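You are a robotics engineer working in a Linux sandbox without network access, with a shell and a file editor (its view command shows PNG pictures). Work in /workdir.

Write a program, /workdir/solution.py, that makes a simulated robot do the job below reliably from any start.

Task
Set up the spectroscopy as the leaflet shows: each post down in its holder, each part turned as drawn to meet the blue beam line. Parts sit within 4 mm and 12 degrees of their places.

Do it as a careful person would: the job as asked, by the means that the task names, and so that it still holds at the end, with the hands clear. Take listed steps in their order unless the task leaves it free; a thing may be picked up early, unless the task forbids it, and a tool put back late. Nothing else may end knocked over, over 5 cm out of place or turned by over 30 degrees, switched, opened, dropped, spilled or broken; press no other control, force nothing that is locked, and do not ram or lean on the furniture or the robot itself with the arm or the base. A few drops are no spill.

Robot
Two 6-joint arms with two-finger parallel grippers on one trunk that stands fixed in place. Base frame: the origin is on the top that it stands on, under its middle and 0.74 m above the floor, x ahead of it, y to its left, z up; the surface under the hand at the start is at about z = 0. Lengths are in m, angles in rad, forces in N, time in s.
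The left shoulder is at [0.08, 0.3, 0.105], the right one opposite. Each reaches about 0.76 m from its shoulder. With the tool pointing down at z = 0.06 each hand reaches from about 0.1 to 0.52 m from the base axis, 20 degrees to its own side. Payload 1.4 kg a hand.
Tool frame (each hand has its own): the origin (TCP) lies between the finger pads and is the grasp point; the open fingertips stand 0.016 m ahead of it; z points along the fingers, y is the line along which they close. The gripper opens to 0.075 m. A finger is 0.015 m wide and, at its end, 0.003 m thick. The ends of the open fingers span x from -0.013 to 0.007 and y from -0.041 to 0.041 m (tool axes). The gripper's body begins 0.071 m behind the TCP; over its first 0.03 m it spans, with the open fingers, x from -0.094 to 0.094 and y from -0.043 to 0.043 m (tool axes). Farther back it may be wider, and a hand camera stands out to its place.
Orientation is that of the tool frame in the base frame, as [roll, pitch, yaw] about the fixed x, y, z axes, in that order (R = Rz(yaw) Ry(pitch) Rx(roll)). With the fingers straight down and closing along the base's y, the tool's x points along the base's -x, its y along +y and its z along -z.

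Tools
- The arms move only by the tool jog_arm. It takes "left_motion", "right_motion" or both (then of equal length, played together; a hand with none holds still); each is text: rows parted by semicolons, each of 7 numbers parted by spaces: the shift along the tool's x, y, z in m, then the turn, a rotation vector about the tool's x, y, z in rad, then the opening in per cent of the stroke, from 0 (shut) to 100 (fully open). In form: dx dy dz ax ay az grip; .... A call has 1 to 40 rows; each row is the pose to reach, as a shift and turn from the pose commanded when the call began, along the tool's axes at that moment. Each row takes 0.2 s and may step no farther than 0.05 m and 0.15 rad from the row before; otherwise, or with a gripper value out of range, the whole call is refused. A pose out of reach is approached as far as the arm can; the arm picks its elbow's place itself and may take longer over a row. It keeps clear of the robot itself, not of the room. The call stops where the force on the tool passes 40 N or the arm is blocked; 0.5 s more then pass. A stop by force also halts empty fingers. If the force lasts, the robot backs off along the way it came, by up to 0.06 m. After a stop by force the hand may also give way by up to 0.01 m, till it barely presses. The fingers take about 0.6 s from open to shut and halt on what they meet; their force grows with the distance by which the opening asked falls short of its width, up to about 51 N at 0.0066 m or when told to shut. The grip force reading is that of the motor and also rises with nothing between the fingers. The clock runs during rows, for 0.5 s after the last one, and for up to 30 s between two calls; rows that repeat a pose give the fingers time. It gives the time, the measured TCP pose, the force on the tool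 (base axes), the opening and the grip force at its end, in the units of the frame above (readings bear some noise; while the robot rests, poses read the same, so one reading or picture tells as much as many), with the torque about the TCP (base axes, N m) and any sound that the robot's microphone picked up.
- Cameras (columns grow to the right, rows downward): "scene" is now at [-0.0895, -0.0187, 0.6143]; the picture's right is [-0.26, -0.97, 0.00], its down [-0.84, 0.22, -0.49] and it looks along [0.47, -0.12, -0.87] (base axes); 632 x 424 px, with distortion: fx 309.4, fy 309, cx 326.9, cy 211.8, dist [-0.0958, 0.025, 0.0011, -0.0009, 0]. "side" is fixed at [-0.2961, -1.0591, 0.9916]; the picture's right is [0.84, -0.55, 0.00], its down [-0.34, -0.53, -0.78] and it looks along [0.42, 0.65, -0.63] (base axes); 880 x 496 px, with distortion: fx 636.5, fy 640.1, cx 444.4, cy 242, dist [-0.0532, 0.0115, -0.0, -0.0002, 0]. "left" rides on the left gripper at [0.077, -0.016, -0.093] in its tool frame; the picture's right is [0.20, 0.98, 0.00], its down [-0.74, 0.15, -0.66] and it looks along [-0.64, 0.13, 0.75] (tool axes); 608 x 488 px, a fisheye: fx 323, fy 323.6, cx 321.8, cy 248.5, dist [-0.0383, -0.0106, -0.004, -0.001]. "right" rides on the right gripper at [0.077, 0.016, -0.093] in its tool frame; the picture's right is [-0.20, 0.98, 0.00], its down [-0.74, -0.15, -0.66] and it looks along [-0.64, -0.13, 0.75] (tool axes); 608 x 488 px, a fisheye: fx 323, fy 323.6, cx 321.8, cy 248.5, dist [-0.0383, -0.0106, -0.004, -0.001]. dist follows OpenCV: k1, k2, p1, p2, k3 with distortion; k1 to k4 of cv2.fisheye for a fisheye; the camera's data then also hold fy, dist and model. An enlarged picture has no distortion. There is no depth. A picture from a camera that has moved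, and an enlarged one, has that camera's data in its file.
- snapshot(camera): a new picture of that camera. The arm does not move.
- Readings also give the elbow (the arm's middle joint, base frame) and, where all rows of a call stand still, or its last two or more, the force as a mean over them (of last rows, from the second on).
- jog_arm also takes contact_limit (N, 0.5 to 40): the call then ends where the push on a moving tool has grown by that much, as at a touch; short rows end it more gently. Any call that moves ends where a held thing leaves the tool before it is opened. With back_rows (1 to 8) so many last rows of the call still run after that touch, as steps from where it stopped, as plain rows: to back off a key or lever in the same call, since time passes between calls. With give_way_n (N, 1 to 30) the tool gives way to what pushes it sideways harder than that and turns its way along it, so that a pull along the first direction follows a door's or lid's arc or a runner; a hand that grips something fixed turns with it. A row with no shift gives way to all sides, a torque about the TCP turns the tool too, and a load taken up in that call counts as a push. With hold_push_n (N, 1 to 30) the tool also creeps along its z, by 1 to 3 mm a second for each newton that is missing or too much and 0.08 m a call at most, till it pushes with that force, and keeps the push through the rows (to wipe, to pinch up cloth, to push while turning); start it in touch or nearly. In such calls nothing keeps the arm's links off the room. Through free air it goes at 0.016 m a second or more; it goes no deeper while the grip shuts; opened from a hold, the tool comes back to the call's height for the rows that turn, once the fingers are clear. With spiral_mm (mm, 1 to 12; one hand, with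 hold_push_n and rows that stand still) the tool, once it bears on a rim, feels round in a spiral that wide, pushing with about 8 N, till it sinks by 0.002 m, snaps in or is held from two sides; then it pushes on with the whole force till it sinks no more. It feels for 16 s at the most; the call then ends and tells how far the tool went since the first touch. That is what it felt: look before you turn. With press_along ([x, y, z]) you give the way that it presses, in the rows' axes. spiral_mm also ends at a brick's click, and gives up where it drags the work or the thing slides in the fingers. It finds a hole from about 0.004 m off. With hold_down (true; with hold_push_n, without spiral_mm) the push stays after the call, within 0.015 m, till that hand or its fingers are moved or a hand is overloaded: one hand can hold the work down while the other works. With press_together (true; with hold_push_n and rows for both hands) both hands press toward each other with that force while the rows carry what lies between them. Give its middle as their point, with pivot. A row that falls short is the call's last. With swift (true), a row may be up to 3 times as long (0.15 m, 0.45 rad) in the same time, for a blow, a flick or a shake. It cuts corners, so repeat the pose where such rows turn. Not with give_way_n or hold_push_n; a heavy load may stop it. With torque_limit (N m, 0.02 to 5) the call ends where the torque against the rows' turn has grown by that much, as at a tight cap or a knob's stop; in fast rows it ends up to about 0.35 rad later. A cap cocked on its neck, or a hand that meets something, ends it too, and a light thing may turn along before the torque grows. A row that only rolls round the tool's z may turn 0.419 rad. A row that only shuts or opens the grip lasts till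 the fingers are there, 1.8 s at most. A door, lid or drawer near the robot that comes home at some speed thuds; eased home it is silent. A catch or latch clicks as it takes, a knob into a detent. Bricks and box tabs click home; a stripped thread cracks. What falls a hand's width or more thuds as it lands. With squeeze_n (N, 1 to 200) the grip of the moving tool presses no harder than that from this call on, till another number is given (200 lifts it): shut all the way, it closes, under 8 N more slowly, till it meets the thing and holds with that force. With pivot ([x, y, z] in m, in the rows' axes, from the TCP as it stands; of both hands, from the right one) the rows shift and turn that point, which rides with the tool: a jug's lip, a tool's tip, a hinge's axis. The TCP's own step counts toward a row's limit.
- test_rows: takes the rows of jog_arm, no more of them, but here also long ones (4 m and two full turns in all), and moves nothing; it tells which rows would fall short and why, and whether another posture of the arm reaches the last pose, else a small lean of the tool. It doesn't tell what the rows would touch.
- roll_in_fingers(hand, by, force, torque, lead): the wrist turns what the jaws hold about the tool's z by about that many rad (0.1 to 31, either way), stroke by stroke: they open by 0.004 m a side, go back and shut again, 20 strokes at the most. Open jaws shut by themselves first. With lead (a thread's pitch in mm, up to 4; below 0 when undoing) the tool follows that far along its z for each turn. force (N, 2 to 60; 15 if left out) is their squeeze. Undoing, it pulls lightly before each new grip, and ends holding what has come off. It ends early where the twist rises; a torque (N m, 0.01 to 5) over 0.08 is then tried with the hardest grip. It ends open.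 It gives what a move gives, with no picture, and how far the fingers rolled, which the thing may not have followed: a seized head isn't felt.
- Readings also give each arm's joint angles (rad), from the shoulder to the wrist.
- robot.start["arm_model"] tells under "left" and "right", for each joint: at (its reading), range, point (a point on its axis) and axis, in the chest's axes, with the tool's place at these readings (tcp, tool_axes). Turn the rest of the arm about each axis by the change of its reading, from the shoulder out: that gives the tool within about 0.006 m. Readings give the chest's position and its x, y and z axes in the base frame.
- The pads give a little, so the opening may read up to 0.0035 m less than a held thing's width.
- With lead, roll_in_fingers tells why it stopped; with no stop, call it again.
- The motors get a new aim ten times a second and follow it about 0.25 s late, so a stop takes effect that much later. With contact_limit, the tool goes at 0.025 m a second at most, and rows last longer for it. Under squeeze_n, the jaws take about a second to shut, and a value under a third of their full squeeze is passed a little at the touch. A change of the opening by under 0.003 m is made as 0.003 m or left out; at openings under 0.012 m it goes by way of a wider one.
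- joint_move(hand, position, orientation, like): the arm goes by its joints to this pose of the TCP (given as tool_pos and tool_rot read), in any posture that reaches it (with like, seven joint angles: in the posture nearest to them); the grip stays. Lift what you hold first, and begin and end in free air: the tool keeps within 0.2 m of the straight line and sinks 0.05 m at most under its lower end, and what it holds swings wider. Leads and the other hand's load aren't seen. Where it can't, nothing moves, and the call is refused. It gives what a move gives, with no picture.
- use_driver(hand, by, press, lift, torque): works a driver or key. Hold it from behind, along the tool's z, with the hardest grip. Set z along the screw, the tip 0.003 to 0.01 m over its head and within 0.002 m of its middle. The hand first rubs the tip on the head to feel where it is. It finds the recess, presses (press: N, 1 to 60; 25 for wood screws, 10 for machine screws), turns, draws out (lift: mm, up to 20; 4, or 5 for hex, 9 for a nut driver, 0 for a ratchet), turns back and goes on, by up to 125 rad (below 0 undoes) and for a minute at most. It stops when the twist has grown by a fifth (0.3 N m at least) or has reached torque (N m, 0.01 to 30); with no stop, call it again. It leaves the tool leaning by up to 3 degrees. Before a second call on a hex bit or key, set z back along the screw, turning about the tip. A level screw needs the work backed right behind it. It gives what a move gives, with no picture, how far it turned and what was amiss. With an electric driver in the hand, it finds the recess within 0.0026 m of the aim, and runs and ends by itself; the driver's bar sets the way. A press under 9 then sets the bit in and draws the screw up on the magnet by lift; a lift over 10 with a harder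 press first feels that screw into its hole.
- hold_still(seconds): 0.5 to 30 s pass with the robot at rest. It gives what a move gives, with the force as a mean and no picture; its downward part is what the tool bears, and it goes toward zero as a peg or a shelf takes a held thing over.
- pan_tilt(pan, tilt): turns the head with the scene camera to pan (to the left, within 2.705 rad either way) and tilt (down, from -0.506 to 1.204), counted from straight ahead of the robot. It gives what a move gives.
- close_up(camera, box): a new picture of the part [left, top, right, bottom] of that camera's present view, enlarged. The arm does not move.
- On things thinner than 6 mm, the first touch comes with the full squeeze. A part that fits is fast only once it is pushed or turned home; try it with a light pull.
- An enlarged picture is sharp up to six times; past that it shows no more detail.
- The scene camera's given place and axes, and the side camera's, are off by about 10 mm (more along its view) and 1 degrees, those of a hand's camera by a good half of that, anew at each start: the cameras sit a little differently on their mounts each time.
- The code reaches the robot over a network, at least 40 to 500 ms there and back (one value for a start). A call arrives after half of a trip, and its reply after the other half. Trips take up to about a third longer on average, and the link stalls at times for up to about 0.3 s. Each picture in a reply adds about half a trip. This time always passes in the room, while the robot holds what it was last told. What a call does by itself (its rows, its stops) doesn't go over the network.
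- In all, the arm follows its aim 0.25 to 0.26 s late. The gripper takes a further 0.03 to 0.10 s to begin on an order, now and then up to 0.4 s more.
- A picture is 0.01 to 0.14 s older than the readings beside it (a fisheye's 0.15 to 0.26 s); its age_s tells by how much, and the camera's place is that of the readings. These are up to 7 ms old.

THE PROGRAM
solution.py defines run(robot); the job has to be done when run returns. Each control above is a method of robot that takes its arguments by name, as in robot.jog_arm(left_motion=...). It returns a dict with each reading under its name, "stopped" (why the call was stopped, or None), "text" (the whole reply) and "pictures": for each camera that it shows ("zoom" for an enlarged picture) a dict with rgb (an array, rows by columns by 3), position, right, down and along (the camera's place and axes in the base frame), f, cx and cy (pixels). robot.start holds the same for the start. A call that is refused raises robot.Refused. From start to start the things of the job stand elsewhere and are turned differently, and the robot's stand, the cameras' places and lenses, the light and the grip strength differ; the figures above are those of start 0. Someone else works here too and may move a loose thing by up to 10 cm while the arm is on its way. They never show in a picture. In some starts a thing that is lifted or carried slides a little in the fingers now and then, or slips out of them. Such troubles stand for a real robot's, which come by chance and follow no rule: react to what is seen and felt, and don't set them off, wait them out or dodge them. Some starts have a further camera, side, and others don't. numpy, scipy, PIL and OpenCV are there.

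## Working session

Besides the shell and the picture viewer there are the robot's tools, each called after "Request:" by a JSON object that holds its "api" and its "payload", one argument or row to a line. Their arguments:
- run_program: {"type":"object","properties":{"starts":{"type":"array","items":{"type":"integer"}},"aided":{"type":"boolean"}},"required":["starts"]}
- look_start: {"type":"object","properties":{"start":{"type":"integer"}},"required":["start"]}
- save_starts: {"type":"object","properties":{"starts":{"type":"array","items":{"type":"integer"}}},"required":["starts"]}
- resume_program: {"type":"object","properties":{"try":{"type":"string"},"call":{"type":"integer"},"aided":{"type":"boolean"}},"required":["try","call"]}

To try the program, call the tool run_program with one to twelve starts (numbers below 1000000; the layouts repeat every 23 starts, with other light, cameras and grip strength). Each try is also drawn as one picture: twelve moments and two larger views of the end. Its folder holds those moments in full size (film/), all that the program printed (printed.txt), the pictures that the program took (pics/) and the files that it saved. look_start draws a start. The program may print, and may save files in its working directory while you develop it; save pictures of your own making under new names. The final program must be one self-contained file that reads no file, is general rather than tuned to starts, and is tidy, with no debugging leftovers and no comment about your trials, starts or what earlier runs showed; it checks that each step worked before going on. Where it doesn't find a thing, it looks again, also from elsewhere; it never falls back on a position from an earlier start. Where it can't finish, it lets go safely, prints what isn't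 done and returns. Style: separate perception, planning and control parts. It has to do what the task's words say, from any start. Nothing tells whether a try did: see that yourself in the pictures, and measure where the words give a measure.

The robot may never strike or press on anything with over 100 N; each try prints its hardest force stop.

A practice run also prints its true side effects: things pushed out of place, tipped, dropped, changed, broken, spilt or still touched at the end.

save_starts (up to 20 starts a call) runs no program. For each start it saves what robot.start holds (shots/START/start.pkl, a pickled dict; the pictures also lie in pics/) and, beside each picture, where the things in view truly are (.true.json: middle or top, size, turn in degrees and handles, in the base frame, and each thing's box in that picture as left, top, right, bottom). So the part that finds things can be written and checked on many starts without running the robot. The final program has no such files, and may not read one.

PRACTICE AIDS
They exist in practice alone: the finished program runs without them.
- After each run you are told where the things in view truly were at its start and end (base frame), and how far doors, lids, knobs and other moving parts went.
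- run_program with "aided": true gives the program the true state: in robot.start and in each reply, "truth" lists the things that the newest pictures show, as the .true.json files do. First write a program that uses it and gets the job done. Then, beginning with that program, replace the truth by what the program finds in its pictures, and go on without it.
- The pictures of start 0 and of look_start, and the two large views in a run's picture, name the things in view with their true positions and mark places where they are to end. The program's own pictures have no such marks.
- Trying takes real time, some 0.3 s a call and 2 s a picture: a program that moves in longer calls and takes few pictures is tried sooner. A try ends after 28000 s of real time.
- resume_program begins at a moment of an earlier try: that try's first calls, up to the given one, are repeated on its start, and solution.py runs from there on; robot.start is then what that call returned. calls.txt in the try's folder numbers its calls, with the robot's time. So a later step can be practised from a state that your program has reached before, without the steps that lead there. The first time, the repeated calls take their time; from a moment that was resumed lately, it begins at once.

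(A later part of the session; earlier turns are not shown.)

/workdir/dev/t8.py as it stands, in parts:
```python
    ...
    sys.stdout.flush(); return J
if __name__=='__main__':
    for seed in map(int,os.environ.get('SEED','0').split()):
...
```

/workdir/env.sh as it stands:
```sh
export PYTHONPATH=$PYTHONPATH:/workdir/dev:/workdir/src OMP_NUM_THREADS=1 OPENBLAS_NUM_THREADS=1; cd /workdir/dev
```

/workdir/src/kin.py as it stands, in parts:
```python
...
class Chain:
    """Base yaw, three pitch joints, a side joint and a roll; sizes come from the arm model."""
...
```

```bash
cd /workdir; cat src/space.py; cat src/body.py; cat src/kin.py
```

```text
from arm import *
#--
# ======================================================================
# Planning, part 1: free space and paths
# ======================================================================

PARK = np.array([0, -0.8, 1.85, 0.55, 1.57, -1.3])
ROOMY = 25 * MM
ABOVE_ALL = 0.13
# So high may the furniture beyond the table's ends be.
NEIGHBOUR_HEIGHT = 0.125


def borne(gaps):
    """Gaps to what bears a part count for more, as they are well known and a touch does no harm."""
    return 3 * gaps + 2 * MM


class Space:
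    """What one arm has to keep clear of, with the other arm parked."""

    def __init__(self, world, arm, other, ignored=(), carriers=()):
        self.arm, self.carriers, self.feet = arm, carriers, [arm.chain.base, other.chain.base]
        self.things = world.things(but=[*ignored, arm.held, *world.feet])
        self.others = np.r_[POLE_BALLS, other.balls(PARK)]
        places = np.array([thing.centre for thing in world.parts + world.stands] + [(0.52, 0, 0)])
        self.ends = np.array(world.ends) + (-0.02, 0.02)
        self.low = np.array([-0.45, min(-0.52, places[:, 1].min() - 0.19)])
        self.high = np.array([max(0.66, places[:, 0].max() + 0.07), max(0.52, places[:, 1].max() + 0.19)])

    def room(self, balls):
        """Clearance, up to ROOMY, of each set of balls (sets, balls, 4)."""
        centres, radii = balls[..., :3].reshape(-1, 3), balls[..., 3].ravel()
        room = np.minimum(centres[:, :2] - self.low, self.high - centres[:, :2]).min(1) + ROOMY / 2
        beside = np.minimum(centres[:, 1] - self.ends[0], self.ends[1] - centres[:, 1])
        room = np.minimum(room, np.maximum(beside, centres[:, 2] - NEIGHBOUR_HEIGHT))
        room = np.minimum(np.minimum(room - radii, borne(centres[:, 2] - radii)), ROOMY)
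        squares, low, high = (centres ** 2).sum(1), centres.min(0) - radii.max(), centres.max(0) + radii.max()
        for thing in self.things:
            centre, reach = thing.centre, thing.shape.radius + ROOMY
            if np.all((centre + reach > low) & (centre - reach < high)):
                near = np.flatnonzero(squares - 2 * centres @ centre + centre @ centre < (reach + radii) ** 2)
                gaps = thing.shape.distances(apply(inverse(thing.pose), centres[near])) - radii[near]
                room[near] = np.minimum(room[near], borne(gaps) if thing in self.carriers else gaps)
        return room.reshape(balls.shape[:2]).min(1)

    def gaps(self, q, opening, load=None):
        """At joint angles (n, 6): the gaps to things, to the robot itself and to the table's top.

        A load is given as points in the tool frame."""
        balls = hand_balls(opening, self.arm.model.camera)
        outer = np.r_[balls[balls[:, 3] > 0], balls[balls[:, 3] == 0][::9]]
        if load is not None:
            load = np.c_[load, np.full(len(load), 1.5 * MM)]
            balls, outer = np.r_[balls, load], np.r_[outer, load[:18]]
        tools = self.arm.correction @ self.arm.model.tool(q)
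        hand, outer, links = moved_balls(tools, balls), moved_balls(tools, outer), arm_balls(self.arm.chain, q)
        own = [ball_gaps(np.concatenate([outer, links], 1), self.others), ball_gaps(outer, links[:, :6]) + 5 * MM]
        own += [(FOOT_HULL.depths(outer[..., :3] - foot).min(-1) - outer[..., 3]).min(1) for foot in self.feet]
        return np.array([np.minimum(self.room(hand), self.room(links)), np.min(own, axis=0),
                         (hand[..., 2] - hand[..., 3]).min(1)])

    def clearance(self, q, opening, load=None):
        return self.gaps(q, opening, load)[:2].min(0)

    def raised(self, q, height):
        """Joint angles with the arm swung up at the shoulder."""
        reach = np.linalg.norm((self.arm.chain.forward(q)[:3, 3] - self.arm.chain.base)[:2])
        return q - np.eye(6)[1] * height / max(reach, 0.25)

    def hoisted(self, q, height, outward=0.0):
        """Joint angles with the wrist higher, the hand leaning no more than it has to."""
        chain, tool = self.arm.chain, self.arm.chain.forward(q)
        shift = Z * height + outward * unit((tool[:3, 3] - chain.base) * (1, 1, 0))
        return np.clip(chain.solve(shifted(tool, shift))[0], chain.limits[:, 0] + 0.06, chain.limits[:, 1] - 0.06)

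    def detours(self, start, goal, random):
        """Lists of joint angles to go by, the short and plain ones first."""
        heights = (0, 0.05), (0.05, 0), (0.05, 0.05), (0.04, 0.1), (0.1, 0.04), (0.1, 0.1), (0.15, 0.15), (0.22, 0.22)
        plain = [[]] + [[lift(start, a), lift(goal, b)] for lift in (self.raised, self.hoisted) for a, b in heights]
        yield from sorted(plain, key=lambda vias: np.abs(np.diff([start, *vias, goal], axis=0)).max(1).sum())
        limits, model = self.arm.chain.limits, self.arm.model
        for k in range(160):
            ends = []
            for q in (start, goal):
                height, backed = random.uniform(0.02, 0.2), model.solve(model.tool(q) @ pose(-Z * random.uniform(0, 0.07)))
                ends.append([backed[0]] * int(backed[1] > 0.03 and k % 3 == 0))
                q = ends[-1][0] if ends[-1] else q
                ends[-1].append(self.hoisted(q, height, random.normal() * 0.05) if random.random() < 0.6
                                else self.raised(q, height))
            middle = ((ends[0][-1] + ends[1][-1]) / 2 if k % 2 else PARK) + random.normal(size=6) * 0.35
            yield ends[0] + [np.clip(middle, limits[:, 0] + 0.1, limits[:, 1] - 0.1)] * (k % 4 != 0) + ends[1][::-1]

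    def route(self, goal, random):
        """Corners of a free path to the given joint angles, above all loose parts except near its ends."""
        arm = self.arm
        load = None if arm.held is None else apply(arm.hold, arm.held.shape.hull_points)
        opening, ends = max(arm.opening, arm.width), np.array([arm.aim, goal])
        end_gaps, end_places = self.gaps(ends, opening, load), arm.model.tool(ends)[:, None, :3, 3]
        best, best_lack = None, np.inf
        for number, vias in enumerate(self.detours(*ends, random)):
            corners = np.array([arm.aim, *vias, goal])
            path = np.concatenate([np.linspace(a, b, int(np.abs(b - a).max() / 0.04) + 4)
                                   for a, b in zip(corners, corners[1:])])
            tools = arm.model.tool(path)
            margins = arm.model.solve(tools)[1]
            if margins.min() < min(0.04, *margins[[0, -1]]) - 0.005:
                continue
            away = tools[:, :3, 3] - end_places
            far, aside = np.linalg.norm(away, axis=2), np.linalg.norm(away[..., :2], axis=2)
            wanted = (end_gaps[..., None] - MM + np.array([0.15 * far, 0.15 * far, 0.9 * aside - 0.01])).min(1)
            lacks = np.minimum(wanted, [[18 * MM], [30 * MM], [ABOVE_ALL]]) - self.gaps(path, opening, load)
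            lack = (lacks.max(1) * (1, 0.5, 0.12)).max()
            if lack < best_lack and (lack > 10 * MM or arm.permits(path)):
                best, best_lack = corners[1:], lack
            if best_lack <= (0.5 * MM if number < 16 else 4 * MM):
                break
        trace('route', number, best_lack)
        if best_lack > 10 * MM:
            raise Barred("there is no free path")
        return best

    def viewpoints(self, target, distances, count, random):
        """Joint angles, far apart, from which the hand's camera sees a point of the table."""
        arm, size = self.arm, 6000
        chain, offset = arm.chain, target - arm.chain.base
        q = random.uniform((-0.8, -0.7, 0.5, 1.9, 0.95, -1.9), (0.8, 1.1, 2.4, 3.4, 2.2, 1.9), (size, 6))
        q[:, 0] += chain.sense * np.arctan2(offset[1], max(offset[0], 0.1))
        q[:, 3] -= q[:, 1] + q[:, 2]
        tools = arm.model.tool(q)
        cameras = tools @ arm.model.camera
        sight = target - cameras[:, :3, 3]
        distance, local = np.linalg.norm(sight, axis=1), (unit(sight)[:, None] @ cameras[:, :3, :3])[:, 0]
        cost = (np.linalg.norm(local - (0, -0.2, 0.98), axis=1) * 2 + unit(sight)[:, 2]
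                + 8 * np.abs(distance - np.clip(distance, *distances)))
        cost[arm.model.solve(tools)[1] < 0.1] = np.inf
        order = np.argsort(cost)[:600]
        order = order[np.all(self.gaps(q[order], STROKE).T > (20 * MM, 35 * MM, ABOVE_ALL + 0.02), axis=1)][:60]
        chosen = list(order[:1])
        while 0 < len(chosen) < min(count, len(order)):
            apart = np.linalg.norm((q[order, None] - q[chosen]) * (2, 1.5, 1.5, 1.5, 1.5, 0.5), axis=2).min(1)
            chosen.append(order[np.argmax(apart - cost[order])])
        return list(q[chosen])


def ball_gaps(balls, others):
    """Least gap between each set of balls (sets, n, 4) and other balls, one set of them or one for each."""
    a, b = balls[..., :3], others[..., :3]
    squares = (a * a).sum(-1)[..., None] + (b * b).sum(-1)[..., None, :] - 2 * a @ np.swapaxes(b, -1, -2)
    return (np.sqrt(np.abs(squares)) - balls[:, :, None, 3] - others[..., None, :, 3]).min((1, 2))
from parts import *
from kin import *
#--
# ======================================================================
# The robot's body: the hand in its tool frame, and balls that cover an arm
# ======================================================================

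STROKE = 75 * MM
PAD = np.array([-2, 0, 7]) * MM
# Sections of a finger in mm: z, the x of its slanted edge, its inner and its outer y.
FINGER_SECTIONS = np.array([(15.5, -5.3, 0, 2.5), (-11.7, -29, 1.1, 7.45), (-50, -63, 2.8, 23.7), (-71, -70, 3, 26)])
FINGER_FRONT = 6.6


def finger_pieces(sign, opening=0.0):
    sections = [[(x, sign * (y + opening / MM / 2), z) for x in (far, FINGER_FRONT) for y in (inner, outer)]
                for z, far, inner, outer in FINGER_SECTIONS]
    return [solid(a + b, "black") for a, b in zip(sections, sections[1:])]


def finger_points():
    points = []
    for z in (15.5, 11, 6, 0, -6, -12, -21, -31, -41, -51, -61, -71):
        far, inner, outer = (np.interp(-z, -FINGER_SECTIONS[:, 0], column) for column in FINGER_SECTIONS.T[1:])
        count = int((FINGER_FRONT - far) / (7 - 0.15 * z)) + 2
        points += [(x, y, z) for x in np.linspace(far, FINGER_FRONT, count) for y in (inner, outer)]
    return np.array(points) * MM


FINGERS = {sign: Shape(finger_pieces(sign), spacing=10 * MM) for sign in SIGNS}
FINGER_POINTS = finger_points()
PALM = Shape([block((-94, 9), (-64, 64), (-101, -62), "black")], spacing=20 * MM)
PALM_BALLS = np.array([(x, y, -86, 17) for x in np.linspace(-80, -7, 5) for y in np.linspace(-31, 31, 4)]
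                      + [(-44, 0, -120, 38), (-44, 0, -160, 40)]) * MM
HAND_CORNERS = np.array([(x, y, -86, 17) for x in (-80, -7) for y in (-31, 31)] + [(82, 0, -100, 23)]) * MM


def hand_balls(opening, camera):
    """Rows of (x, y, z, radius) that cover a hand whose camera sits at the given pose."""
    fingers = np.concatenate([(FINGER_POINTS + Y * opening / 2) * (1, sign, 1) for sign in SIGNS])
    lens = camera[:3, 3] - 8 * MM * camera[:3, 2]
    stalk = [(*(lens + share * (np.array([0, 0, -0.125]) - lens)), 11 * MM) for share in (0.3, 0.55, 0.8)]
    slides = [(x, sign * (opening / 2 + 0.014), -0.076, 0.014) for x in np.linspace(-0.083, -0.005, 5) for sign in SIGNS]
    return np.r_[np.c_[fingers, np.zeros(len(fingers))], slides, PALM_BALLS, stalk, [(*lens, 23 * MM)]]


def hand_blockers(tool, opening):
    """Shapes and poses of the pieces of a hand that its own camera sees."""
    return [(FINGERS[sign], tool @ pose(Y * sign * opening / 2)) for sign in SIGNS] + [(PALM, tool)]


def arm_balls(chain, q):
    """Balls (..., n, 4) that cover the links from the shoulder to the wrist."""
    joints = chain.skeleton(q)
    shoulder, elbow, bend, wrist = (joints[..., k, :] for k in range(4))
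    normal = unit(np.cross(Z, shoulder - chain.base))
    crank = elbow - 0.058 * np.cross(normal, unit(bend - elbow))
    centres = ([shoulder + share * (elbow - shoulder) for share in np.linspace(0.15, 1, 7)]
               + [crank + share * (bend - crank) for share in np.linspace(0.1, 1, 7)]
               + [wrist, wrist - 0.055 * np.cross(normal, unit(wrist - bend))])
    radii = np.array([42, 40, 40, 40, 42, 46, 52, 50, 44, 40, 40, 40, 42, 46, 42, 42]) * MM
    centres = np.stack(centres, -2)
    return np.concatenate([centres, np.broadcast_to(radii[:, None], centres.shape[:-1] + (1,))], -1)


def moved_balls(tools, balls):
    """Balls of the tool frame at the tool poses (..., 4, 4)."""
    centres = balls[:, :3] @ np.swapaxes(tools[..., :3, :3], -1, -2) + tools[..., None, :3, 3]
    return np.concatenate([centres, np.broadcast_to(balls[:, 3:], centres.shape[:-1] + (1,))], -1)


# What stands fixed: the head's pole, and each arm's foot with its plate.
POLE_BALLS = np.array([(0.01 - 0.3 * z, 0, z, 0.048 if z < 0.12 else 0.035) for z in np.arange(0.02, 0.45, 0.035)]
                      + [(-0.13, 0, z, 0.09) for z in (0.5, 0.56, 0.62)])
ARM_FOOT = Shape([block((-38, 38), (-102, 102), (0, 8), "black"), rod(2, (0, 0), (0, 65), 42, "black", sides=8),
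                  rod(2, (0, 0), (65, 145), 58, "black", sides=8)], spacing=20 * MM)
FOOT_HULL = Shape([(np.r_[ARM_FOOT.pieces[0][0], ARM_FOOT.pieces[1][0]], "black"), ARM_FOOT.pieces[2]], spacing=20 * MM)
from geom import *
#--
# ======================================================================
# Kinematics of one arm
# ======================================================================

class Chain:
    """Base yaw, three pitch joints, a side joint and a roll; sizes come from the arm model."""

    def __init__(self, model, chest):
        used = [i for i, axis in enumerate(model["axis"]) if np.any(axis)]
        self.used = used
        self.at = np.array(model["at"], float)[used]
        self.limits = np.array(model["range"], float)[used]
        self.points = np.array(model["point"], float)[used] + chest
        self.axes = unit(np.array(model["axis"], float)[used])
        left, _, right = np.linalg.svd(np.array(model["tool_axes"], float).T)
        self.tool = pose(np.array(model["tcp"]) + chest, left @ right)
        self.sense = float(np.sign(self.axes[0, 2]))
        self.base = self.points[0] * (1, 1, 0)
        p, roll_axis = self.points, self.tool[:3, 2]
        wrist = p[5] + roll_axis * np.dot(p[4] - p[5], roll_axis)
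        self.shoulder = np.array([np.linalg.norm((p[1] - p[0])[:2]), p[1, 2]])
        self.lengths = [np.linalg.norm(b - a) for a, b in ((p[1], p[2]), (p[2], p[3]), (p[3], wrist))]
        self.crank = angle_between(p[2] - p[1], p[3] - p[2]) - self.at[2]
        self.wrist_in_tool = apply(inverse(self.tool), wrist)
        self.twists = np.zeros((6, 4, 4))
        self.twists[:, :3, :3] = np.cross(np.eye(3), self.axes[:, None])
        self.twists[:, :3, 3] = np.cross(self.points, self.axes)

    def forward(self, q):
        """Tool poses for joint angles (..., 6)."""
        moved = np.eye(4)
        for twist, angle in zip(self.twists, np.moveaxis(q - self.at, -1, 0)):
            angle = angle[..., None, None]
            moved = moved @ (np.eye(4) + np.sin(angle) * twist + (1 - np.cos(angle)) * (twist @ twist))
        return moved @ self.tool

    def solve(self, tools, offsets=0.0):
        """Joint angles for tool poses (..., 4, 4), and how far they stay inside their ranges."""
        tools = np.asarray(tools)
        along, across = tools[..., :3, 2], tools[..., :3, 0]
        wrist = tools[..., :3, 3] + tools[..., :3, :3] @ self.wrist_in_tool - self.base
        azimuth = np.arctan2(wrist[..., 1], wrist[..., 0])
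        out = np.stack([np.cos(azimuth), np.sin(azimuth), 0 * azimuth], -1)
        normal = np.cross(Z, out)
        side = np.arcsin(np.clip((along * normal).sum(-1), -1, 1))
        pitch = np.arctan2((along * out).sum(-1), along[..., 2]) % (2 * np.pi)
        upper, fore, last = self.lengths
        r = np.hypot(wrist[..., 0], wrist[..., 1]) - last * np.sin(pitch) - self.shoulder[0]
        z = wrist[..., 2] - last * np.cos(pitch) - self.shoulder[1]
        cosine = (r * r + z * z - upper ** 2 - fore ** 2) / (2 * upper * fore)
        bend = np.arccos(np.clip(cosine, -1, 1))
        lift = np.arctan2(r, z) - np.arctan2(fore * np.sin(bend), upper + fore * np.cos(bend))
        unrolled = np.cos(pitch)[..., None] * out - np.sin(pitch)[..., None] * Z
        roll = np.arctan2((np.cross(unrolled, across) * along).sum(-1), (unrolled * across).sum(-1))
        q = np.stack([self.sense * azimuth, lift, bend - self.crank, pitch - lift - bend + self.crank,
                      np.pi / 2 - self.sense * side, self.sense * roll], -1) - offsets
        margin = np.minimum(q - self.limits[:, 0], self.limits[:, 1] - q).min(-1)
        margin = np.minimum(margin, 2 * np.hypot(wrist[..., 0], wrist[..., 1]) - 0.07)
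        return q, np.minimum(margin, np.where(cosine < 1, bend - 0.25, 0.75 - cosine))

    def skeleton(self, q):
        """Shoulder, elbow, wrist joint and wrist centre for joint angles (..., 6)."""
        azimuth = self.sense * q[..., 0]
        out = np.stack([np.cos(azimuth), np.sin(azimuth), 0 * azimuth], -1)
        points = [self.base + self.shoulder[0] * out + self.shoulder[1] * Z]
        slopes = (q[..., 1], q[..., 1] + q[..., 2] + self.crank, q[..., 1:4].sum(-1))
        for length, slope in zip(self.lengths, slopes):
            points.append(points[-1] + length * (np.sin(slope)[..., None] * out + np.cos(slope)[..., None] * Z))
        return np.stack(points, -2)
```

```bash
cd /workdir; cat dev/exp_ask.py; cat src/arm.py
```

```text
import os; os.environ['OMP_NUM_THREADS']=os.environ['OPENBLAS_NUM_THREADS']='1'
import sys,pickle,time,re; sys.path[:0]=['/workdir/dev','/workdir/src']
from job import *
def run(robot):
    arms=[Arm(robot,s) for s in('left','right')]; rng=np.random.default_rng(int(abs(robot.start['left_tool_pos'][0])*1e4)); out=[]; t0=time.time()
    for a in arms: a.travel([a.q-np.eye(6)[1]*.5,PARK])
    W=World([a.chain.base for a in arms])
    while len(out)<1300 and time.time()-t0<700:
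        k=len(out)%2; arm,other=arms[k],arms[1-k]; c=arm.chain; sp=Space(W,arm,other); sp.low[:]=-2; sp.high[:]=2
        site=[0,0,1,1,2][len(out)//2%5]; centre=[c.base,other.chain.base,np.zeros(3)][site]; N=300
        az=rng.uniform(-1.9,1.9,N); out_=np.c_[np.cos(az),np.sin(az),0*az]; p=centre+rng.uniform(.05,.19,(N,1))*out_+Z*rng.uniform(.012,.12,(N,1))
        b=rng.uniform(0,7,N); R=Rotation.from_rotvec(rng.uniform(0,1.3,(N,1))*np.c_[np.cos(b),np.sin(b),0*b]).as_matrix()@Rotation.from_rotvec(np.outer(rng.uniform(0,2*np.pi,N),Z)).as_matrix()@np.diag([-1.,1,-1])
        T=np.tile(np.eye(4),(N,1,1)); T[:,:3,:3]=R; T[:,:3,3]=p; S=T.copy(); S[:,:3,3]+=out_*rng.uniform(.04,.09,(N,1))+Z*rng.uniform(0,.05,(N,1))
        (q,m),(qs,ms)=c.solve(T),c.solve(S); ok=np.flatnonzero((m>.03)&(ms>.05)&(np.abs(q-qs).max(1)<1.0))
        if not len(ok): continue
        w=rng.choice([.02,.045,.075]); g,gs=sp.gaps(q[ok],w),sp.gaps(qs[ok],w); ok=ok[(g[2]>0)&(g[1]<.012)&(g[1]>-.03)&(gs[1]>.03)]
        if not len(ok): continue
        n=ok[0]; top=sp.raised(qs[n],.12); path=np.r_[np.linspace(arm.aim,top,12)[1:],np.linspace(top,qs[n],4)[1:],np.linspace(qs[n],q[n],27)[1:]]
        if c.solve(c.forward(path))[1].min()<.02: continue
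        try: text=robot.test_rows(**arm.motion(path,w))['text']
        except robot.Refused as e: continue
        out.append((k,site,w,path,text))
    pickle.dump(out,open('ask.pkl','wb')); pickle.dump({k:v for k,v in robot.start.items() if k!='pictures'},open('start.pkl','wb')); print(len(out),time.time()-t0)
from calib import *
#--
# ======================================================================
# Control: one arm
# ======================================================================

# Friction makes each joint trail its command by about TRAIL. A tremor that dies away cancels that.
TRAIL = np.array([4.5, 11, 7, 8, 7, 7]) * 1e-3
TREMOR = np.array([2.2, -1.8, 1.4, -1.1, 0.8, -0.5, 0])
TREMOR_SIGNS = np.array([(1, 1, a, b, c, 1) for a in SIGNS for b in SIGNS for c in SIGNS])


class Arm:
    """Moves an arm by joint angles. Its aim is where it would come to rest, if nothing held it."""

    def __init__(self, robot, side):
        self.robot, self.side = robot, side
        self.chain = Chain(robot.start["arm_model"][side], np.array(robot.start["chest position"]))
        self.model = ArmModel(self.chain, 1 if side == "left" else -1)
        self.correction, self.opening = np.eye(4), STROKE
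        self.held = self.grasp = self.hold = self.first_hold = self.hold_width = None
        self.lens = View(robot.start["pictures"][side])
        self.read(robot.start)
        self.aim, self.lead = self.q, np.zeros(6)

    def read(self, reply):
        """Takes in a reply. Its tool pose tells the joint angles more finely than their own readings."""
        rounded = np.array(reply[self.side + "_joint angles"])[self.chain.used]
        rotation = Rotation.from_euler("xyz", reply[self.side + "_tool_rot"]).as_matrix()
        fine = self.chain.solve(pose(reply[self.side + "_tool_pos"], rotation))[0]
        self.q = fine if np.abs(fine - rounded).max() < 0.03 else rounded
        self.width, self.stopped = reply[self.side + "_width"], reply.get("stopped")

    @property
    def tool(self):
        """True pose of the fingers."""
        return self.correction @ self.model.tool(self.q)

    def solve(self, tools):
        return self.model.solve(inverse(self.correction) @ tools)

    def balls(self, q=None):
        """Balls that cover the arm and its hand, as it stands or at other joint angles."""
        q = self.q if q is None else q
        hand = moved_balls(self.model.tool(q), hand_balls(self.width, self.model.camera))
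        return np.r_[arm_balls(self.chain, q), hand[hand[:, 3] > 0]]

    def look(self):
        """A new picture from the hand."""
        view = View(self.robot.snapshot(camera=self.side)["pictures"][self.side])
        view.pose = self.tool @ self.model.camera
        return view

    def fingers(self, tool=None, width=None):
        tool, width = self.tool if tool is None else tool, width or self.width
        return [Thing(FINGERS[sign], tool @ pose(Y * sign * width / 2), halo=1.2 * MM) for sign in SIGNS]

    def share_in_sight(self, q, points):
        """The share of the points that the hand's camera would see from other joint angles."""
        tool = self.model.tool(q)
        self.lens.pose = tool @ self.model.camera
        return 1 - hidden(self.lens, points, self.fingers(tool, self.opening)).mean()

    def motion(self, path, opening):
        """The argument that gives the robot a path of joint angles as rows."""
        rows = inverse(self.chain.forward(self.aim + self.lead)) @ self.chain.forward(path)
        texts, turned = [], np.zeros(3)
        for row in rows:
            short = turn_vector(row)
            turned = min((short, short - 2 * np.pi * unit(short)), key=lambda way: np.linalg.norm(way - turned))
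            texts.append(" ".join(f"{value:.5f}" for value in (*row[:3, 3], *turned, 100 * opening / STROKE)))
        return {self.side + "_motion": ";".join(texts)}

    def permits(self, path, opening=None):
        """Whether the robot itself finds a path in reach and clear of its body."""
        path = path[np.linspace(0, len(path) - 1, min(len(path), 40)).round().astype(int)]
        try:
            reply = self.robot.test_rows(**self.motion(path, self.opening if opening is None else opening))
        except self.robot.Refused:
            return True
        trace('permits', reply["text"])
        return "fall short" not in reply["text"]

    def send(self, aims, leads, **options):
        """Commands joint angles, each with its lead. Tells whether all of them were run."""
        for first in range(0, len(aims), 30):
            some_aims, some_leads = aims[first:first + 30], leads[first:first + 30]
            try:
                reply = self.robot.jog_arm(**self.motion(some_aims + some_leads, self.opening), **options)
            except self.robot.Refused as refusal:
                raise Barred(f"a move was refused: {refusal}") from None
            self.read(reply)
            trace('move', self, some_aims, some_leads, reply)
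            self.aim, self.lead = some_aims[-1], some_leads[-1]
            if reply["stopped"] or "out of reach" in reply["text"]:
                self.aim, self.lead = self.q, np.zeros(6)
                return False
        return True

    def follow(self, path, touching=False, trembling=False, calm=True):
        """Runs through joint angles, and calms the joints' friction at the end.

        Unless the hand is touching something, the next move counts from where this one got to."""
        sways = self.chain.forward(path[-1] + TRAIL * TREMOR_SIGNS) - self.chain.forward(path[-1])
        tremor = TRAIL * TREMOR_SIGNS[np.linalg.norm(sways[:, :3] @ (0, 0, 0.04, 1), axis=1).argmin()]
        leads = [self.lead]
        for step in np.diff(np.r_[[self.aim], path], axis=0):
            leads.append(np.sign(step) * TRAIL + (leads[-1] - np.sign(step) * TRAIL) * np.exp(-np.abs(step) / 0.003))
        leads = 1.8 * np.outer((-1) ** np.arange(len(path), 0, -1), tremor) if trembling else np.array(leads[1:])
        if calm:
            ending = TREMOR[2 * trembling:]
            path, leads = np.r_[path, [path[-1]] * len(ending)], np.r_[leads, np.outer(ending, tremor)]
        done = self.send(np.array(path), leads)
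        if not touching:
            self.aim = self.q
        return done

    def paced(self, corners, pace):
        """Rows along straight lines through joint angles, easing in and out; pace 1 is the fastest."""
        corners = np.r_[[self.aim], corners]
        fine = np.concatenate([np.linspace(a, b, 10, endpoint=False) for a, b in zip(corners, corners[1:])]
                              + [corners[-1:]])
        tools = self.chain.forward(fine)
        effort = np.max([np.linalg.norm(np.diff(tools[:, :3, 3], axis=0), axis=1) / 0.034,
                         np.linalg.norm(np.diff(tools[:, :3, :3], axis=0), axis=(1, 2)) / (0.105 * np.sqrt(2)),
                         np.abs(np.diff(fine, axis=0)).max(1) / 0.105], axis=0) / pace
        length = np.r_[0, np.cumsum(effort + 1e-9)]
        steps = np.r_[0.5, np.ones(max(int(np.ceil(length[-1] - 1)), 0)), 0.5] if length[-1] > 0.5 else np.ones(1)
        marks = np.cumsum(steps) * length[-1] / steps.sum()
        return np.transpose([np.interp(marks, length, angles) for angles in fine.T])

    def travel(self, corners, pace=1.0, **manner):
        return self.follow(self.paced(corners, pace), **manner)

    def along(self, tools, pace=0.3, **manner):
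        """Moves the fingers through poses."""
        corners, margins = self.solve(np.array(tools))
        if margins.min() < -0.01 or np.abs(np.diff(np.r_[[self.aim], corners], axis=0)).max() > 1.0:
            raise Barred("the arm can't follow the line")
        return self.travel(corners, pace, **manner)

    def straight(self, target, pace=0.3, **manner):
        start = self.correction @ self.model.tool(self.aim)
        return self.along([blend(start, target, share) for share in np.linspace(0, 1, 6)[1:]], pace, **manner)

    def reach(self, target, point, tolerance, pace=0.3):
        """Takes the fingers to a pose and corrects it, till a point that rides with them is where it should be.

        Corrections that don't help are taken back, as something is in the way. Tells whether it came near."""
        corrections, misses = np.zeros(6), []
        for _ in range(4):
            if not self.straight(target, pace, touching=True):
                return False
            error = pose_error(self.tool, target, point)
            misses.append(error[:3])
            if np.linalg.norm(misses[0]) > 14 * MM or np.linalg.norm(np.sum(misses[1:], axis=0)) > 6 * MM:
                self.aim = self.aim + corrections
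                break
            corrections, self.aim = corrections + self.aim - self.q, self.q
            if np.linalg.norm(error[:3] * (1, 1, 0.6)) < tolerance and np.linalg.norm(error[3:]) < 20 * tolerance:
                break
        return np.linalg.norm(misses[-1]) < max(4 * MM, 2 * tolerance)

    def grip(self, opening, **options):
        """Opens or shuts the fingers, and waits till they have stopped."""
        self.opening = float(np.clip(opening, 0, STROKE))
        self.send(np.array([self.aim] * 2), np.array([self.lead] * 2), **options)
        for _ in range(5):
            width = self.width
            if opening > 0 and abs(width - self.opening) < 2 * MM:
                break
            self.send(self.aim[None], self.lead[None])
            if abs(self.width - width) < 0.4 * MM:
                break

    def back_off(self, distance):
        """Draws the fingers back along their length, as far as the arm can."""
        tools = np.array([self.tool @ pose(-Z * distance * share) for share in np.linspace(0.2, 1, 5)])
        limits = self.chain.limits
        self.travel(np.clip(self.solve(tools)[0], limits[:, 0] + 0.02, limits[:, 1] - 0.02), 0.3)

    def take(self, part, grasp, hold):
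        """Notes that the fingers hold a part, whose pose in the tool frame is given."""
        self.held, self.grasp, self.hold_width, part.held = part, grasp, self.width, True
        self.hold = self.first_hold = hold

    def release(self):
        if self.held:
            self.held.held, self.held = False, None

    def check_hold(self):
        """Raises Lost if the fingers have closed on nothing."""
        part = self.held
        if part and self.stopped:
            self.grip(0.0)
        if part and self.width < min(self.hold_width - 6 * MM, 0.5 * self.hold_width):
            part.pose = self.tool @ self.hold
            self.release()
            raise Lost(part, "slipped out of the fingers")
```

```bash
cd /workdir; cat src/plan.py
```

```text
from space import *
#--
# ======================================================================
# Planning, part 2: grasps, and the transfers that take a part to its place
# ======================================================================

BACK = 38 * MM
TIGHT = 2.5 * MM
TRANSFER_COST = 3.0
# How much wider than a part the fingers open, and where on their pads they take it, each with its cost.
SLACKS = ((16 * MM, 0.0), (8 * MM, 1.0))
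PAD_POINTS = ((PAD, 0.0), (np.array([-0.5, 0, 11]) * MM, 0.9), (np.array([0.5, 0, 14.5]) * MM, 3.0))


class Grasp:
    """A pose of the tool in a part's frame. The part's own shape leaves the fingers so much slack."""

    def __init__(self, tool, width, slack, cost):
        self.tool, self.width, self.slack, self.cost = tool, width, slack, cost


@lru_cache(maxsize=None)
def grasps_of(kind, count):
    """Every way to bring the fingers to one of a kind's grips, from so many directions round each."""
    grasps, shape, camera = [], kind.shape, pose((0.077, 0, -0.094))

    def is_clear(tool, balls):
        centres = apply(tool, balls[:, :3])
        near = np.all(np.abs(centres - shape.middle) < shape.high - shape.middle + 1.2 * balls[:, 3:] + MM, axis=1)
        return not near.any() or (shape.distances(centres[near]) - 1.2 * balls[near, 3]).min() > MM

    def is_flat(point, axis, width, along):
        faces = point - 6 * MM * along + np.outer(SIGNS, axis) * width / 2
        return shape.depths(faces).min(1).max() < 0.7 * MM

    for point, axis, width, cost in kind.grips:
        shut = hand_balls(width + 3 * MM, camera)
        sweeps = [np.concatenate([hand_balls(width + slack * share, camera) - (0, 0, back, 0) for share in (0.6, 1)
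                                  for back in (0, 7 * MM, 15 * MM, 25 * MM, BACK)]) for slack, _ in SLACKS]
        first = unit(np.cross(axis, X if abs(axis[0]) < 0.9 else Y))
        for closing, along in ((s * axis, turn(axis * 2 * np.pi * k / count) @ first) for s in SIGNS for k in range(count)):
            axes = np.c_[np.cross(closing, along), closing, along]
            for pad, surcharge in PAD_POINTS[:2 + is_flat(point, axis, width, along)]:
                tool = pose(point - axes @ pad, axes)
                if (along[2] < 0.3 or not kind.has_post or not kind.stands) and is_clear(tool, shut):
                    slack = next((slack for (slack, _), sweep in zip(SLACKS, sweeps) if is_clear(tool, sweep)), None)
                    grasps += [Grasp(tool, width, slack, cost + surcharge)] if slack else []
    return grasps


class Place:
    """A pose in which a part may be left: in a holder (by number), on carriers, or loose."""

    def __init__(self, where, cost=0.0, holder=None, carriers=(), final=False):
        self.pose, self.cost, self.holder, self.carriers, self.final = where, cost, holder, carriers, final
        self.lift = 41 * MM if holder is not None else 30 * MM


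class Rating:
    """What each grasp costs each arm at a place: to hold the part there (0), and to lift it too (1).

    Till an entry is checked for room, its cost is the least that it could be."""

    def __init__(self, place, count):
        self.place, self.costs = place, np.full((2, 2, count), np.inf)
        self.q, self.openings = np.zeros((3, 2, count, 6), np.float32), np.zeros((2, count))
        self.checked, self.batch = np.zeros((2, count), bool), 8


class Transfer:
    """One grasp of one arm takes a part from place to place, or swings it round in its holder."""

    def __init__(self, arm, grasp, source, target, openings, cost=0.0, swing=None):
        self.arm, self.grasp, self.source, self.target = arm, grasp, source, target
        self.openings, self.cost, self.swing = openings, cost, swing


def holder_of(world, part):
    """Number of the holder that a part's post is in, or None."""
    local = inverse(world.board) @ part.pose
    distances = np.linalg.norm(HOLDERS - local[:2, 3], axis=1)
    inside = distances.min() < 5 * MM and local[2, 2] > 0.98 and local[2, 3] < HOLDER_TOP - 5 * MM
    return int(distances.argmin()) if part.kind.has_post and inside else None


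def in_holder(world, number, yaw):
    return world.board @ pose((*HOLDERS[number], HOLDER_FLOOR), turn(Z * yaw))


class Planner:
    """Finds the cheapest chain of transfers that brings one part to one of its goals.

    Shunned are tool poses (arm, pose, cost) at which something went wrong before. Ignored things count as absent."""

    def __init__(self, world, arms, space_of, part, grasps, shunned, ignored=()):
        self.world, self.arms, self.space_of, self.part = world, arms, space_of, part
        self.grasps, self.shunned, self.ignored = list(grasps), shunned, [part, *ignored]
        self.bearer = next((arm for arm in arms if arm.held is part), None)
        if self.bearer:
            self.grasps.append(Grasp(inverse(self.bearer.hold), self.bearer.grasp.width, self.bearer.grasp.slack, 0.0))
        self.tools, self.widths, self.slacks, self.own_costs = (
            np.array([getattr(grasp, name) for grasp in self.grasps]) for name in ("tool", "width", "slack", "cost"))
        self.start = self.rate(Place(part.pose, holder=None if self.bearer else holder_of(world, part),
                                     carriers=world.under(part)))
        self.riders = [rider for rider in world.riders(part) if rider not in ignored]
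        if self.riders:
            self.start.costs[1] = np.inf
        if self.bearer:
            self.start.costs[:], self.start.checked[:] = np.inf, True
            self.start.costs[1, arms.index(self.bearer), -1] = 0

    def rate(self, place):
        """Rates the grasps at a place by reach, by lean and by how flatly the camera looks."""
        rating, tools = Rating(place, len(self.grasps)), place.pose @ self.tools
        tips = np.array([(x, y, 15.5, 0) for x in (-5.3, 6.6) for y in (-1, 1)]) * MM
        heights = [moved_balls(tools, balls)[..., 2] - balls[:, 3] for balls in (tips, HAND_CORNERS)]
        floor = BOARD_TOP if place.holder is not None else 0.0
        numbers = np.flatnonzero((heights[0].min(1) - np.abs(tools[:, 2, 1]) * self.widths / 2 > floor)
                                 & (heights[1].min(1) > floor) & (tools[:, 2, 2] < -0.07))
        tools = tools[numbers]
        for side, arm in enumerate(self.arms):
            q, margins = arm.solve(np.array([tools, tools @ pose(-Z * BACK), pose(Z * place.lift) @ tools]))
            margins = np.minimum.accumulate(np.where(np.abs(q - q[0]).max(2) < 0.8, margins, -1))[1:]
            cost = (np.arccos(-tools[:, 2, 2].clip(-1, 1)) / 0.9) ** 2 + self.own_costs[numbers] / 2
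            cost += 1.2 * ramp(tools[:, 2, :3] @ unit(arm.model.camera[:3, 3] - PAD), 0.65, 0.25)
            for tool, surcharge in ((tool, surcharge) for other, tool, surcharge in self.shunned if other is arm):
                apart = np.linalg.norm((tools - tool)[:, :3] / (0.6, 0.6, 0.6, 0.03), axis=(1, 2))
                cost = cost + surcharge * np.exp(-apart ** 2)
            rating.q[:, side, numbers] = q
            rating.costs[:, side, numbers] = np.where(margins > 0.03, cost + 1.5 * ramp(margins, 0.15, 0.03), np.inf)
        return rating

    def check(self, rating, side, order):
        """Adds the cost of lacking room and sight to a batch of an arm's grasps, taken in this order."""
        numbers = order[~rating.checked[side, order] & np.isfinite(rating.costs[0, side, order])][:rating.batch]
        rating.checked[side, numbers], rating.batch = True, min(2 * rating.batch, 128)
        arm, place = self.arms[side], rating.place
        space, least = self.space_of(arm, self.ignored, place.carriers), np.full((2, len(numbers)), np.inf)
        for slack, surcharge in SLACKS:
            openings = np.minimum(self.widths[numbers] + slack, STROKE)
            worth = (self.slacks[numbers] >= slack) & (least[1] > surcharge + 0.5)
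            for opening in np.unique(openings[worth]):
                some = np.flatnonzero(worth & (openings == opening))
                taken, backed, lifted = rating.q[:, side, numbers[some]].astype(float)
                q = np.r_[np.linspace(taken, backed, 4), [lifted]].reshape(-1, 6)
                room, own = np.minimum.accumulate(space.gaps(q, opening)[:2].reshape(2, 5, -1), axis=1)[:, -2:]
                costs = 5 * ramp(room, 15 * MM, TIGHT) ** 2 + 5 * ramp(own, 30 * MM, 0) ** 2 + surcharge
                costs += 14 * ramp(room, TIGHT, MM) + 14 * ramp(own, 0, -6 * MM)
                costs[(room < MM) | (own < -6 * MM)] = np.inf
                better = (costs[1] < least[1, some]) | (np.isinf(least[1, some]) & (costs[0] < least[0, some]))
                least[:, some[better]], rating.openings[side, numbers[some[better]]] = costs[:, better], opening
        lens, tools = arm.model.camera[:3, 3], place.pose @ self.tools[numbers]
        sight = np.array([(*(lens + share * (PAD - lens)), (4 + 10 * share) * MM) for share in (0.25, 0.4, 0.55, 0.7)])
        least += 4 * ramp(space.room(moved_balls(tools, sight)), 0, -10 * MM)
        if place.holder is not None or place.final:
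            cameras = arm.model.tool(rating.q[2, side, numbers].astype(float)) @ arm.model.camera
            sights = apply(self.world.board, DOTS) - cameras[:, None, :3, 3]
            dots = ((unit(sights) @ cameras[:, :3, 2:3])[..., 0] > 0.8).sum(1)
            least += 2 * ramp(dots, 25, 5)
        rating.costs[:, side, numbers] += least

    def cost_of_picking(self):
        while True:
            costs = self.start.costs[1]
            side, number = np.unravel_index(np.argmin(costs), costs.shape)
            if self.start.checked[side, number] or np.isinf(costs[side, number]):
                return costs[side, number]
            self.check(self.start, side, np.argsort(costs[side], kind="stable"))

    def links(self, source, ratings):
        """The best transfer from a rated place to each of the others: (target, cost, costs, ratings passed, swing)."""
        for target in ratings:
            yield target, source.costs[1] + target.costs[1], [source, target], None
        ring = [rating for rating in ratings if rating.place.holder == source.place.holder is not None]
        for sign in SIGNS:
            swings = [(sign * (heading(r.place.pose) - heading(source.place.pose)) + 0.01) % (2 * np.pi) - 0.01
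                      for r in ring]
            passed, last_swing, worst = [source], 0.0, source.costs[0]
            for swing, target in sorted(zip(swings, ring), key=lambda pair: pair[0]):
                if swing - last_swing > 0.6:
                    break
                steady = np.abs(target.q[0] - passed[-1].q[0]).max(2) < 1.0
                worst = np.where(steady, np.maximum(worst, target.costs[0]), np.inf)
                passed, last_swing = passed + [target], swing
                yield target, source.costs[0] + worst + 0.2 * swing - 1.0, passed, sign * swing

    def shortest(self, ratings, limit):
        """Cost and links of the cheapest chain by the ratings as they stand."""
        chains, done = {self.start: (0.0, [])}, set()
        to_come = TRANSFER_COST - 1 + min(rating.costs[0].min() for rating in ratings if rating.place.final), 0.0
        while len(done) < len(chains):
            source = min((r for r in chains if r not in done), key=lambda r: chains[r][0] + to_come[r.place.final])
            cost, chain = chains[source]
            if source.place.final:
                return cost, chain
            done.add(source)
            for target, costs, passed, swing in self.links(source, ratings):
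                total = cost + TRANSFER_COST + costs.min() + target.place.cost
                if total + to_come[target.place.final] < limit and total < chains.get(target, (np.inf,))[0]:
                    chains[target] = (total, chain + [(costs, passed, swing)])
        return np.inf, []

    def cheapest(self, ratings, limit=60.0):
        """Checks the room along the cheapest chain till one holds. Gives its cost and its transfers."""
        while True:
            cost, chain = self.shortest(ratings, limit)
            transfers, sure = [], True
            for costs, passed, swing in chain:
                side, number = np.unravel_index(np.argmin(costs), costs.shape)
                for rating in passed:
                    if not rating.checked[side, number]:
                        self.check(rating, side, np.argsort(costs[side], kind="stable"))
                        sure = False
                ends = passed[0], passed[-1]
                transfers.append(Transfer(self.arms[side], self.grasps[number], *(end.place for end in ends),
                                          [end.openings[side, number] for end in ends], costs[side, number], swing))
            if sure:
                return cost, transfers

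    def is_free(self, place, margin):
        points, holder = apply(place.pose, self.part.shape.hull_points), place.holder
        passed = [self.world.plate, *self.ignored, *self.riders, *place.carriers]
        return all(thing.shape.distances(apply(inverse(thing.pose), points)).min() > margin
                   for thing in self.world.things(but=passed + ([] if holder is None else [self.world.holders[holder]]))
                   if np.linalg.norm(thing.centre - points[0]) < thing.shape.radius + 0.15)

    def holder_places(self, number, yaws, cost):
        places = [Place(in_holder(self.world, number, yaw), cost, number) for yaw in yaws]
        return [place for place in places if self.is_free(place, 3 * MM)]

    def table_spots(self):
        """Free spots of the table, among the things that are known to stand on it."""
        things, kind = self.world.things(but=[self.part]), self.part.kind
        hull = ConvexHull([thing.centre[:2] for thing in things + [self.part]] + self.world.trodden).equations
        spots, chosen = grid_over(((0.15, 0.55), (-0.6, 0.6)), 0.02), []
        spots = spots[(spots[:, :2] @ hull[:, :2].T + hull[:, 2]).max(1) < 0]
        room = np.min([thing.shape.distances(apply(inverse(thing.pose), spots + Z * z)) for thing in things
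                       for z in (0.02, 0.07)], axis=0)
        room = np.minimum(room - kind.shape.radius, 0.05)
        for wish in [self.part.centre] + [(x, y * s, 0) for x, y in ((0.25, 0.05), (0.35, 0.35)) for s in SIGNS]:
            apart = np.min([np.linalg.norm(spots - other, axis=1) for other in chosen + [Z]], axis=0)
            chosen.append(spots[np.argmax(room - 0.15 * np.linalg.norm(spots - wish, axis=1) - (apart < 0.08))])
        return chosen

    def table_places(self):
        """Places on the table, with the part lying as it does or, by a quarter turn at most, nearer to its usual way.

        To lay down a part that stands on its post is costly, and to balance it on its post is the last resort."""
        shape, kind, up = self.part.shape, self.part.kind, self.part.pose[2, :3]
        rests = [rest @ twin[:3, :3] for rest in kind.usual_rests + kind.other_rests for twin in kind.symmetries]
        steady = [rest for rest in rests if not kind.has_post or rest[2, 2] < 0.9]
        present = max(steady, key=lambda rest: rest[2] @ up)
        usual = kind.usual_rests[0] if not kind.has_post or not kind.stands else present
        between = max(steady, key=lambda rest: min(rest[2] @ up, rest[2] @ usual[2]))
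        chosen = [usual] if kind.name == "cell" and abs(up[0]) < 0.5 else [present, between, usual]
        chosen += [np.eye(3)] * (kind.has_post and kind.stands)
        chosen = [rest for k, rest in enumerate(chosen) if all(rest[2] @ other[2] < 0.99 for other in chosen[:k])]
        poses = [pose(spot - rotation @ shape.middle * (1, 1, 0) - Z * lowest(shape, pose(rotation=rotation)), rotation)
                 for spot in self.table_spots() for rotation in (spin @ rest for rest in chosen for spin in spins(8))]
        places = [Place(where, 1.5 + kind.has_post * (10.0 if where[2, 2] > 0.9 else 4.5 * (up[2] > 0.9)))
                  for where in poses]
        return [place for place in places if self.is_free(place, 10 * MM) and PLATE.distances(
            apply(inverse(self.world.board) @ place.pose, shape.hull_points) * (1, 1, 0) + Z * 0.015).min() > 5 * MM]

    def spare_places(self, barred=None):
        """Places to leave the part in for a while: empty holders other than the barred one, and the table."""
        taken = [barred] + [holder_of(self.world, part) for part in self.world.parts if not part.held]
        numbers = [number for number in range(len(HOLDERS)) if number not in taken and self.part.kind.has_post]
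        return [place for number in numbers
                for place in self.holder_places(number, np.arange(6) * np.pi / 3, 1.0)] + self.table_places()

    def leave(self, places):
        """Transfers that bring the part to any one of the places."""
        ratings = [self.rate(Place(p.pose, p.cost, p.holder, p.carriers, final=True)) for p in places]
        transfers = self.cheapest(ratings)[1] if places else []
        for transfer in transfers:
            transfer.target = next(place for place in places if place.pose is transfer.target.pose)
        return transfers

    def plan(self, goals, thorough):
        """Cost and transfers to one of the goals, by way of other places only where that pays."""
        if not self.is_free(goals[0], MM):
            return np.inf, []
        ratings, own = [self.rate(goal) for goal in goals], goals[0].holder
        best = self.cheapest(ratings)
        if own is not None and (best[0] > TRANSFER_COST + 5 or self.start.place.holder == own):
            yaw = heading(inverse(self.world.board) @ goals[0].pose)
            yaws = [yaw + k * np.pi / 6 for k in range(12) if k % (12 // self.part.kind.fold)]
            ratings += [self.rate(place) for place in self.holder_places(own, yaws, 0.0)]
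            best = self.cheapest(ratings)
        if thorough and best[0] > 2 * TRANSFER_COST + 6 and np.isfinite(self.start.costs[1]).any():
            ratings += [self.rate(place) for place in self.spare_places(own)]
            best = self.cheapest(ratings, min(best[0] + 0.01, 60.0))
        return best
```

```bash
. /workdir/env.sh; cat > ask1.py <<'E'
import pickle,re,collections
from job import *
class R: pass
def load():
    out=[]
    for s in (108,93):
        st=pickle.load(open(f'/workdir/runs/027_start{s}/start.pkl','rb'))
        ch=[Chain(st['arm_model'][side],np.array(st['chest position'])) for side in('left','right')]
        for k,site,w,path,text in pickle.load(open(f'/workdir/runs/027_start{s}/ask.pkl','rb')):
            out.append((s,ch,k,site,w,path,text))
    return out
if __name__=='__main__':
    D=load()
    c=collections.Counter(re.sub(r'[-\d.]+(, [-\d.]+)*','N',d[-1]) for d in D)
    for t,n in c.most_common(14): print(n,t[:330])
    for d in D[:6]: print(d[-1][:500])
    print([ (c.base) for c in D[0][1]], [ (c.base) for c in D[-1][1]])
E
python ask1.py
```

```text
761 every row is in reach
358 right hand would fall short: row N (row N: the arm would meet the robot's body; short by N m and N rad; no clear posture reaches the last pose from here)
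324 left hand would fall short: row N (row N: the arm would meet the robot's body; short by N m and N rad; no clear posture reaches the last pose from here)
320 left hand would fall short: row N (row N: the arm would meet the robot's body; short by N m and N rad; no clear posture reaches the last pose from here; it does with the tool turned by [N] rad about the base axes)
310 right hand would fall short: row N (row N: the arm would meet the robot's body; short by N m and N rad; no clear posture reaches the last pose from here; it does with the tool turned by [N] rad about the base axes)
164 right hand would fall short: row N (row N: the arm would meet the other arm; short by N m and N rad; no clear posture reaches the last pose from here)
137 left hand would fall short: row N (row N: the arm would meet the other arm; short by N m and N rad; no clear posture reaches the last pose from here; it does with the tool turned by [N] rad about the base axes)
135 left hand would fall short: row N (row N: the arm would meet the other arm; short by N m and N rad; no clear posture reaches the last pose from here)
88 right hand would fall short: row N (row N: the arm would meet the other arm; short by N m and N rad; no clear posture reaches the last pose from here; it does with the tool turned by [N] rad about the base axes)
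2 left hand would fall short: row N (row N: the arm would meet the robot's body; short by N m and N rad; another posture of the arm reaches the last pose)
1 right hand would fall short: row N (row N: the arm would meet the robot's body; short by N m and N rad; another posture of the arm reaches the last pose)
left hand would fall short: row 32, 33, 34, 35, 36, 37, 38, 39, 40 (row 32: the arm would meet the robot's body; short by 0.003 m and 0.0 rad; no clear posture reaches the last pose from here; it does with the tool turned by [0.419, 0.262, -0.192] rad about the base axes)
right hand would fall short: row 28, 29, 30, 31, 32, 33, 34, 35, 36, 37, 38, 39, 40 (row 28: the arm would meet the robot's body; short by 0.004 m and 0.0 rad; no clear posture reaches the last pose from here; it does with the tool turned by [0.227, 0.349, 0.314] rad about the base axes)
every row is in reach
right hand would fall short: row 31, 32, 33, 34, 35, 36, 37, 38, 39, 40 (row 31: the arm would meet the robot's body; short by 0.005 m and 0.0 rad; no clear posture reaches the last pose from here)
left hand would fall short: row 37, 38, 39, 40 (row 37: the arm would meet the other arm; short by 0.004 m and 0.0 rad; no clear posture reaches the last pose from here; it does with the tool turned by [-0.314, -0.314, 0.279] rad about the base axes)
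right hand would fall short: row 27, 28, 29, 30, 31, 32, 33, 34, 35, 36, 37, 38, 39, 40 (row 27: the arm would meet the other arm; short by 0.004 m and 0.0 rad; no clear posture reaches the last pose from here)
[array([0.0601, 0.3   , 0.    ]), array([ 0.0601, -0.3   ,  0.    ])] [array([0.0599, 0.2999, 0.    ]), array([ 0.0599, -0.3001,  0.    ])]
```

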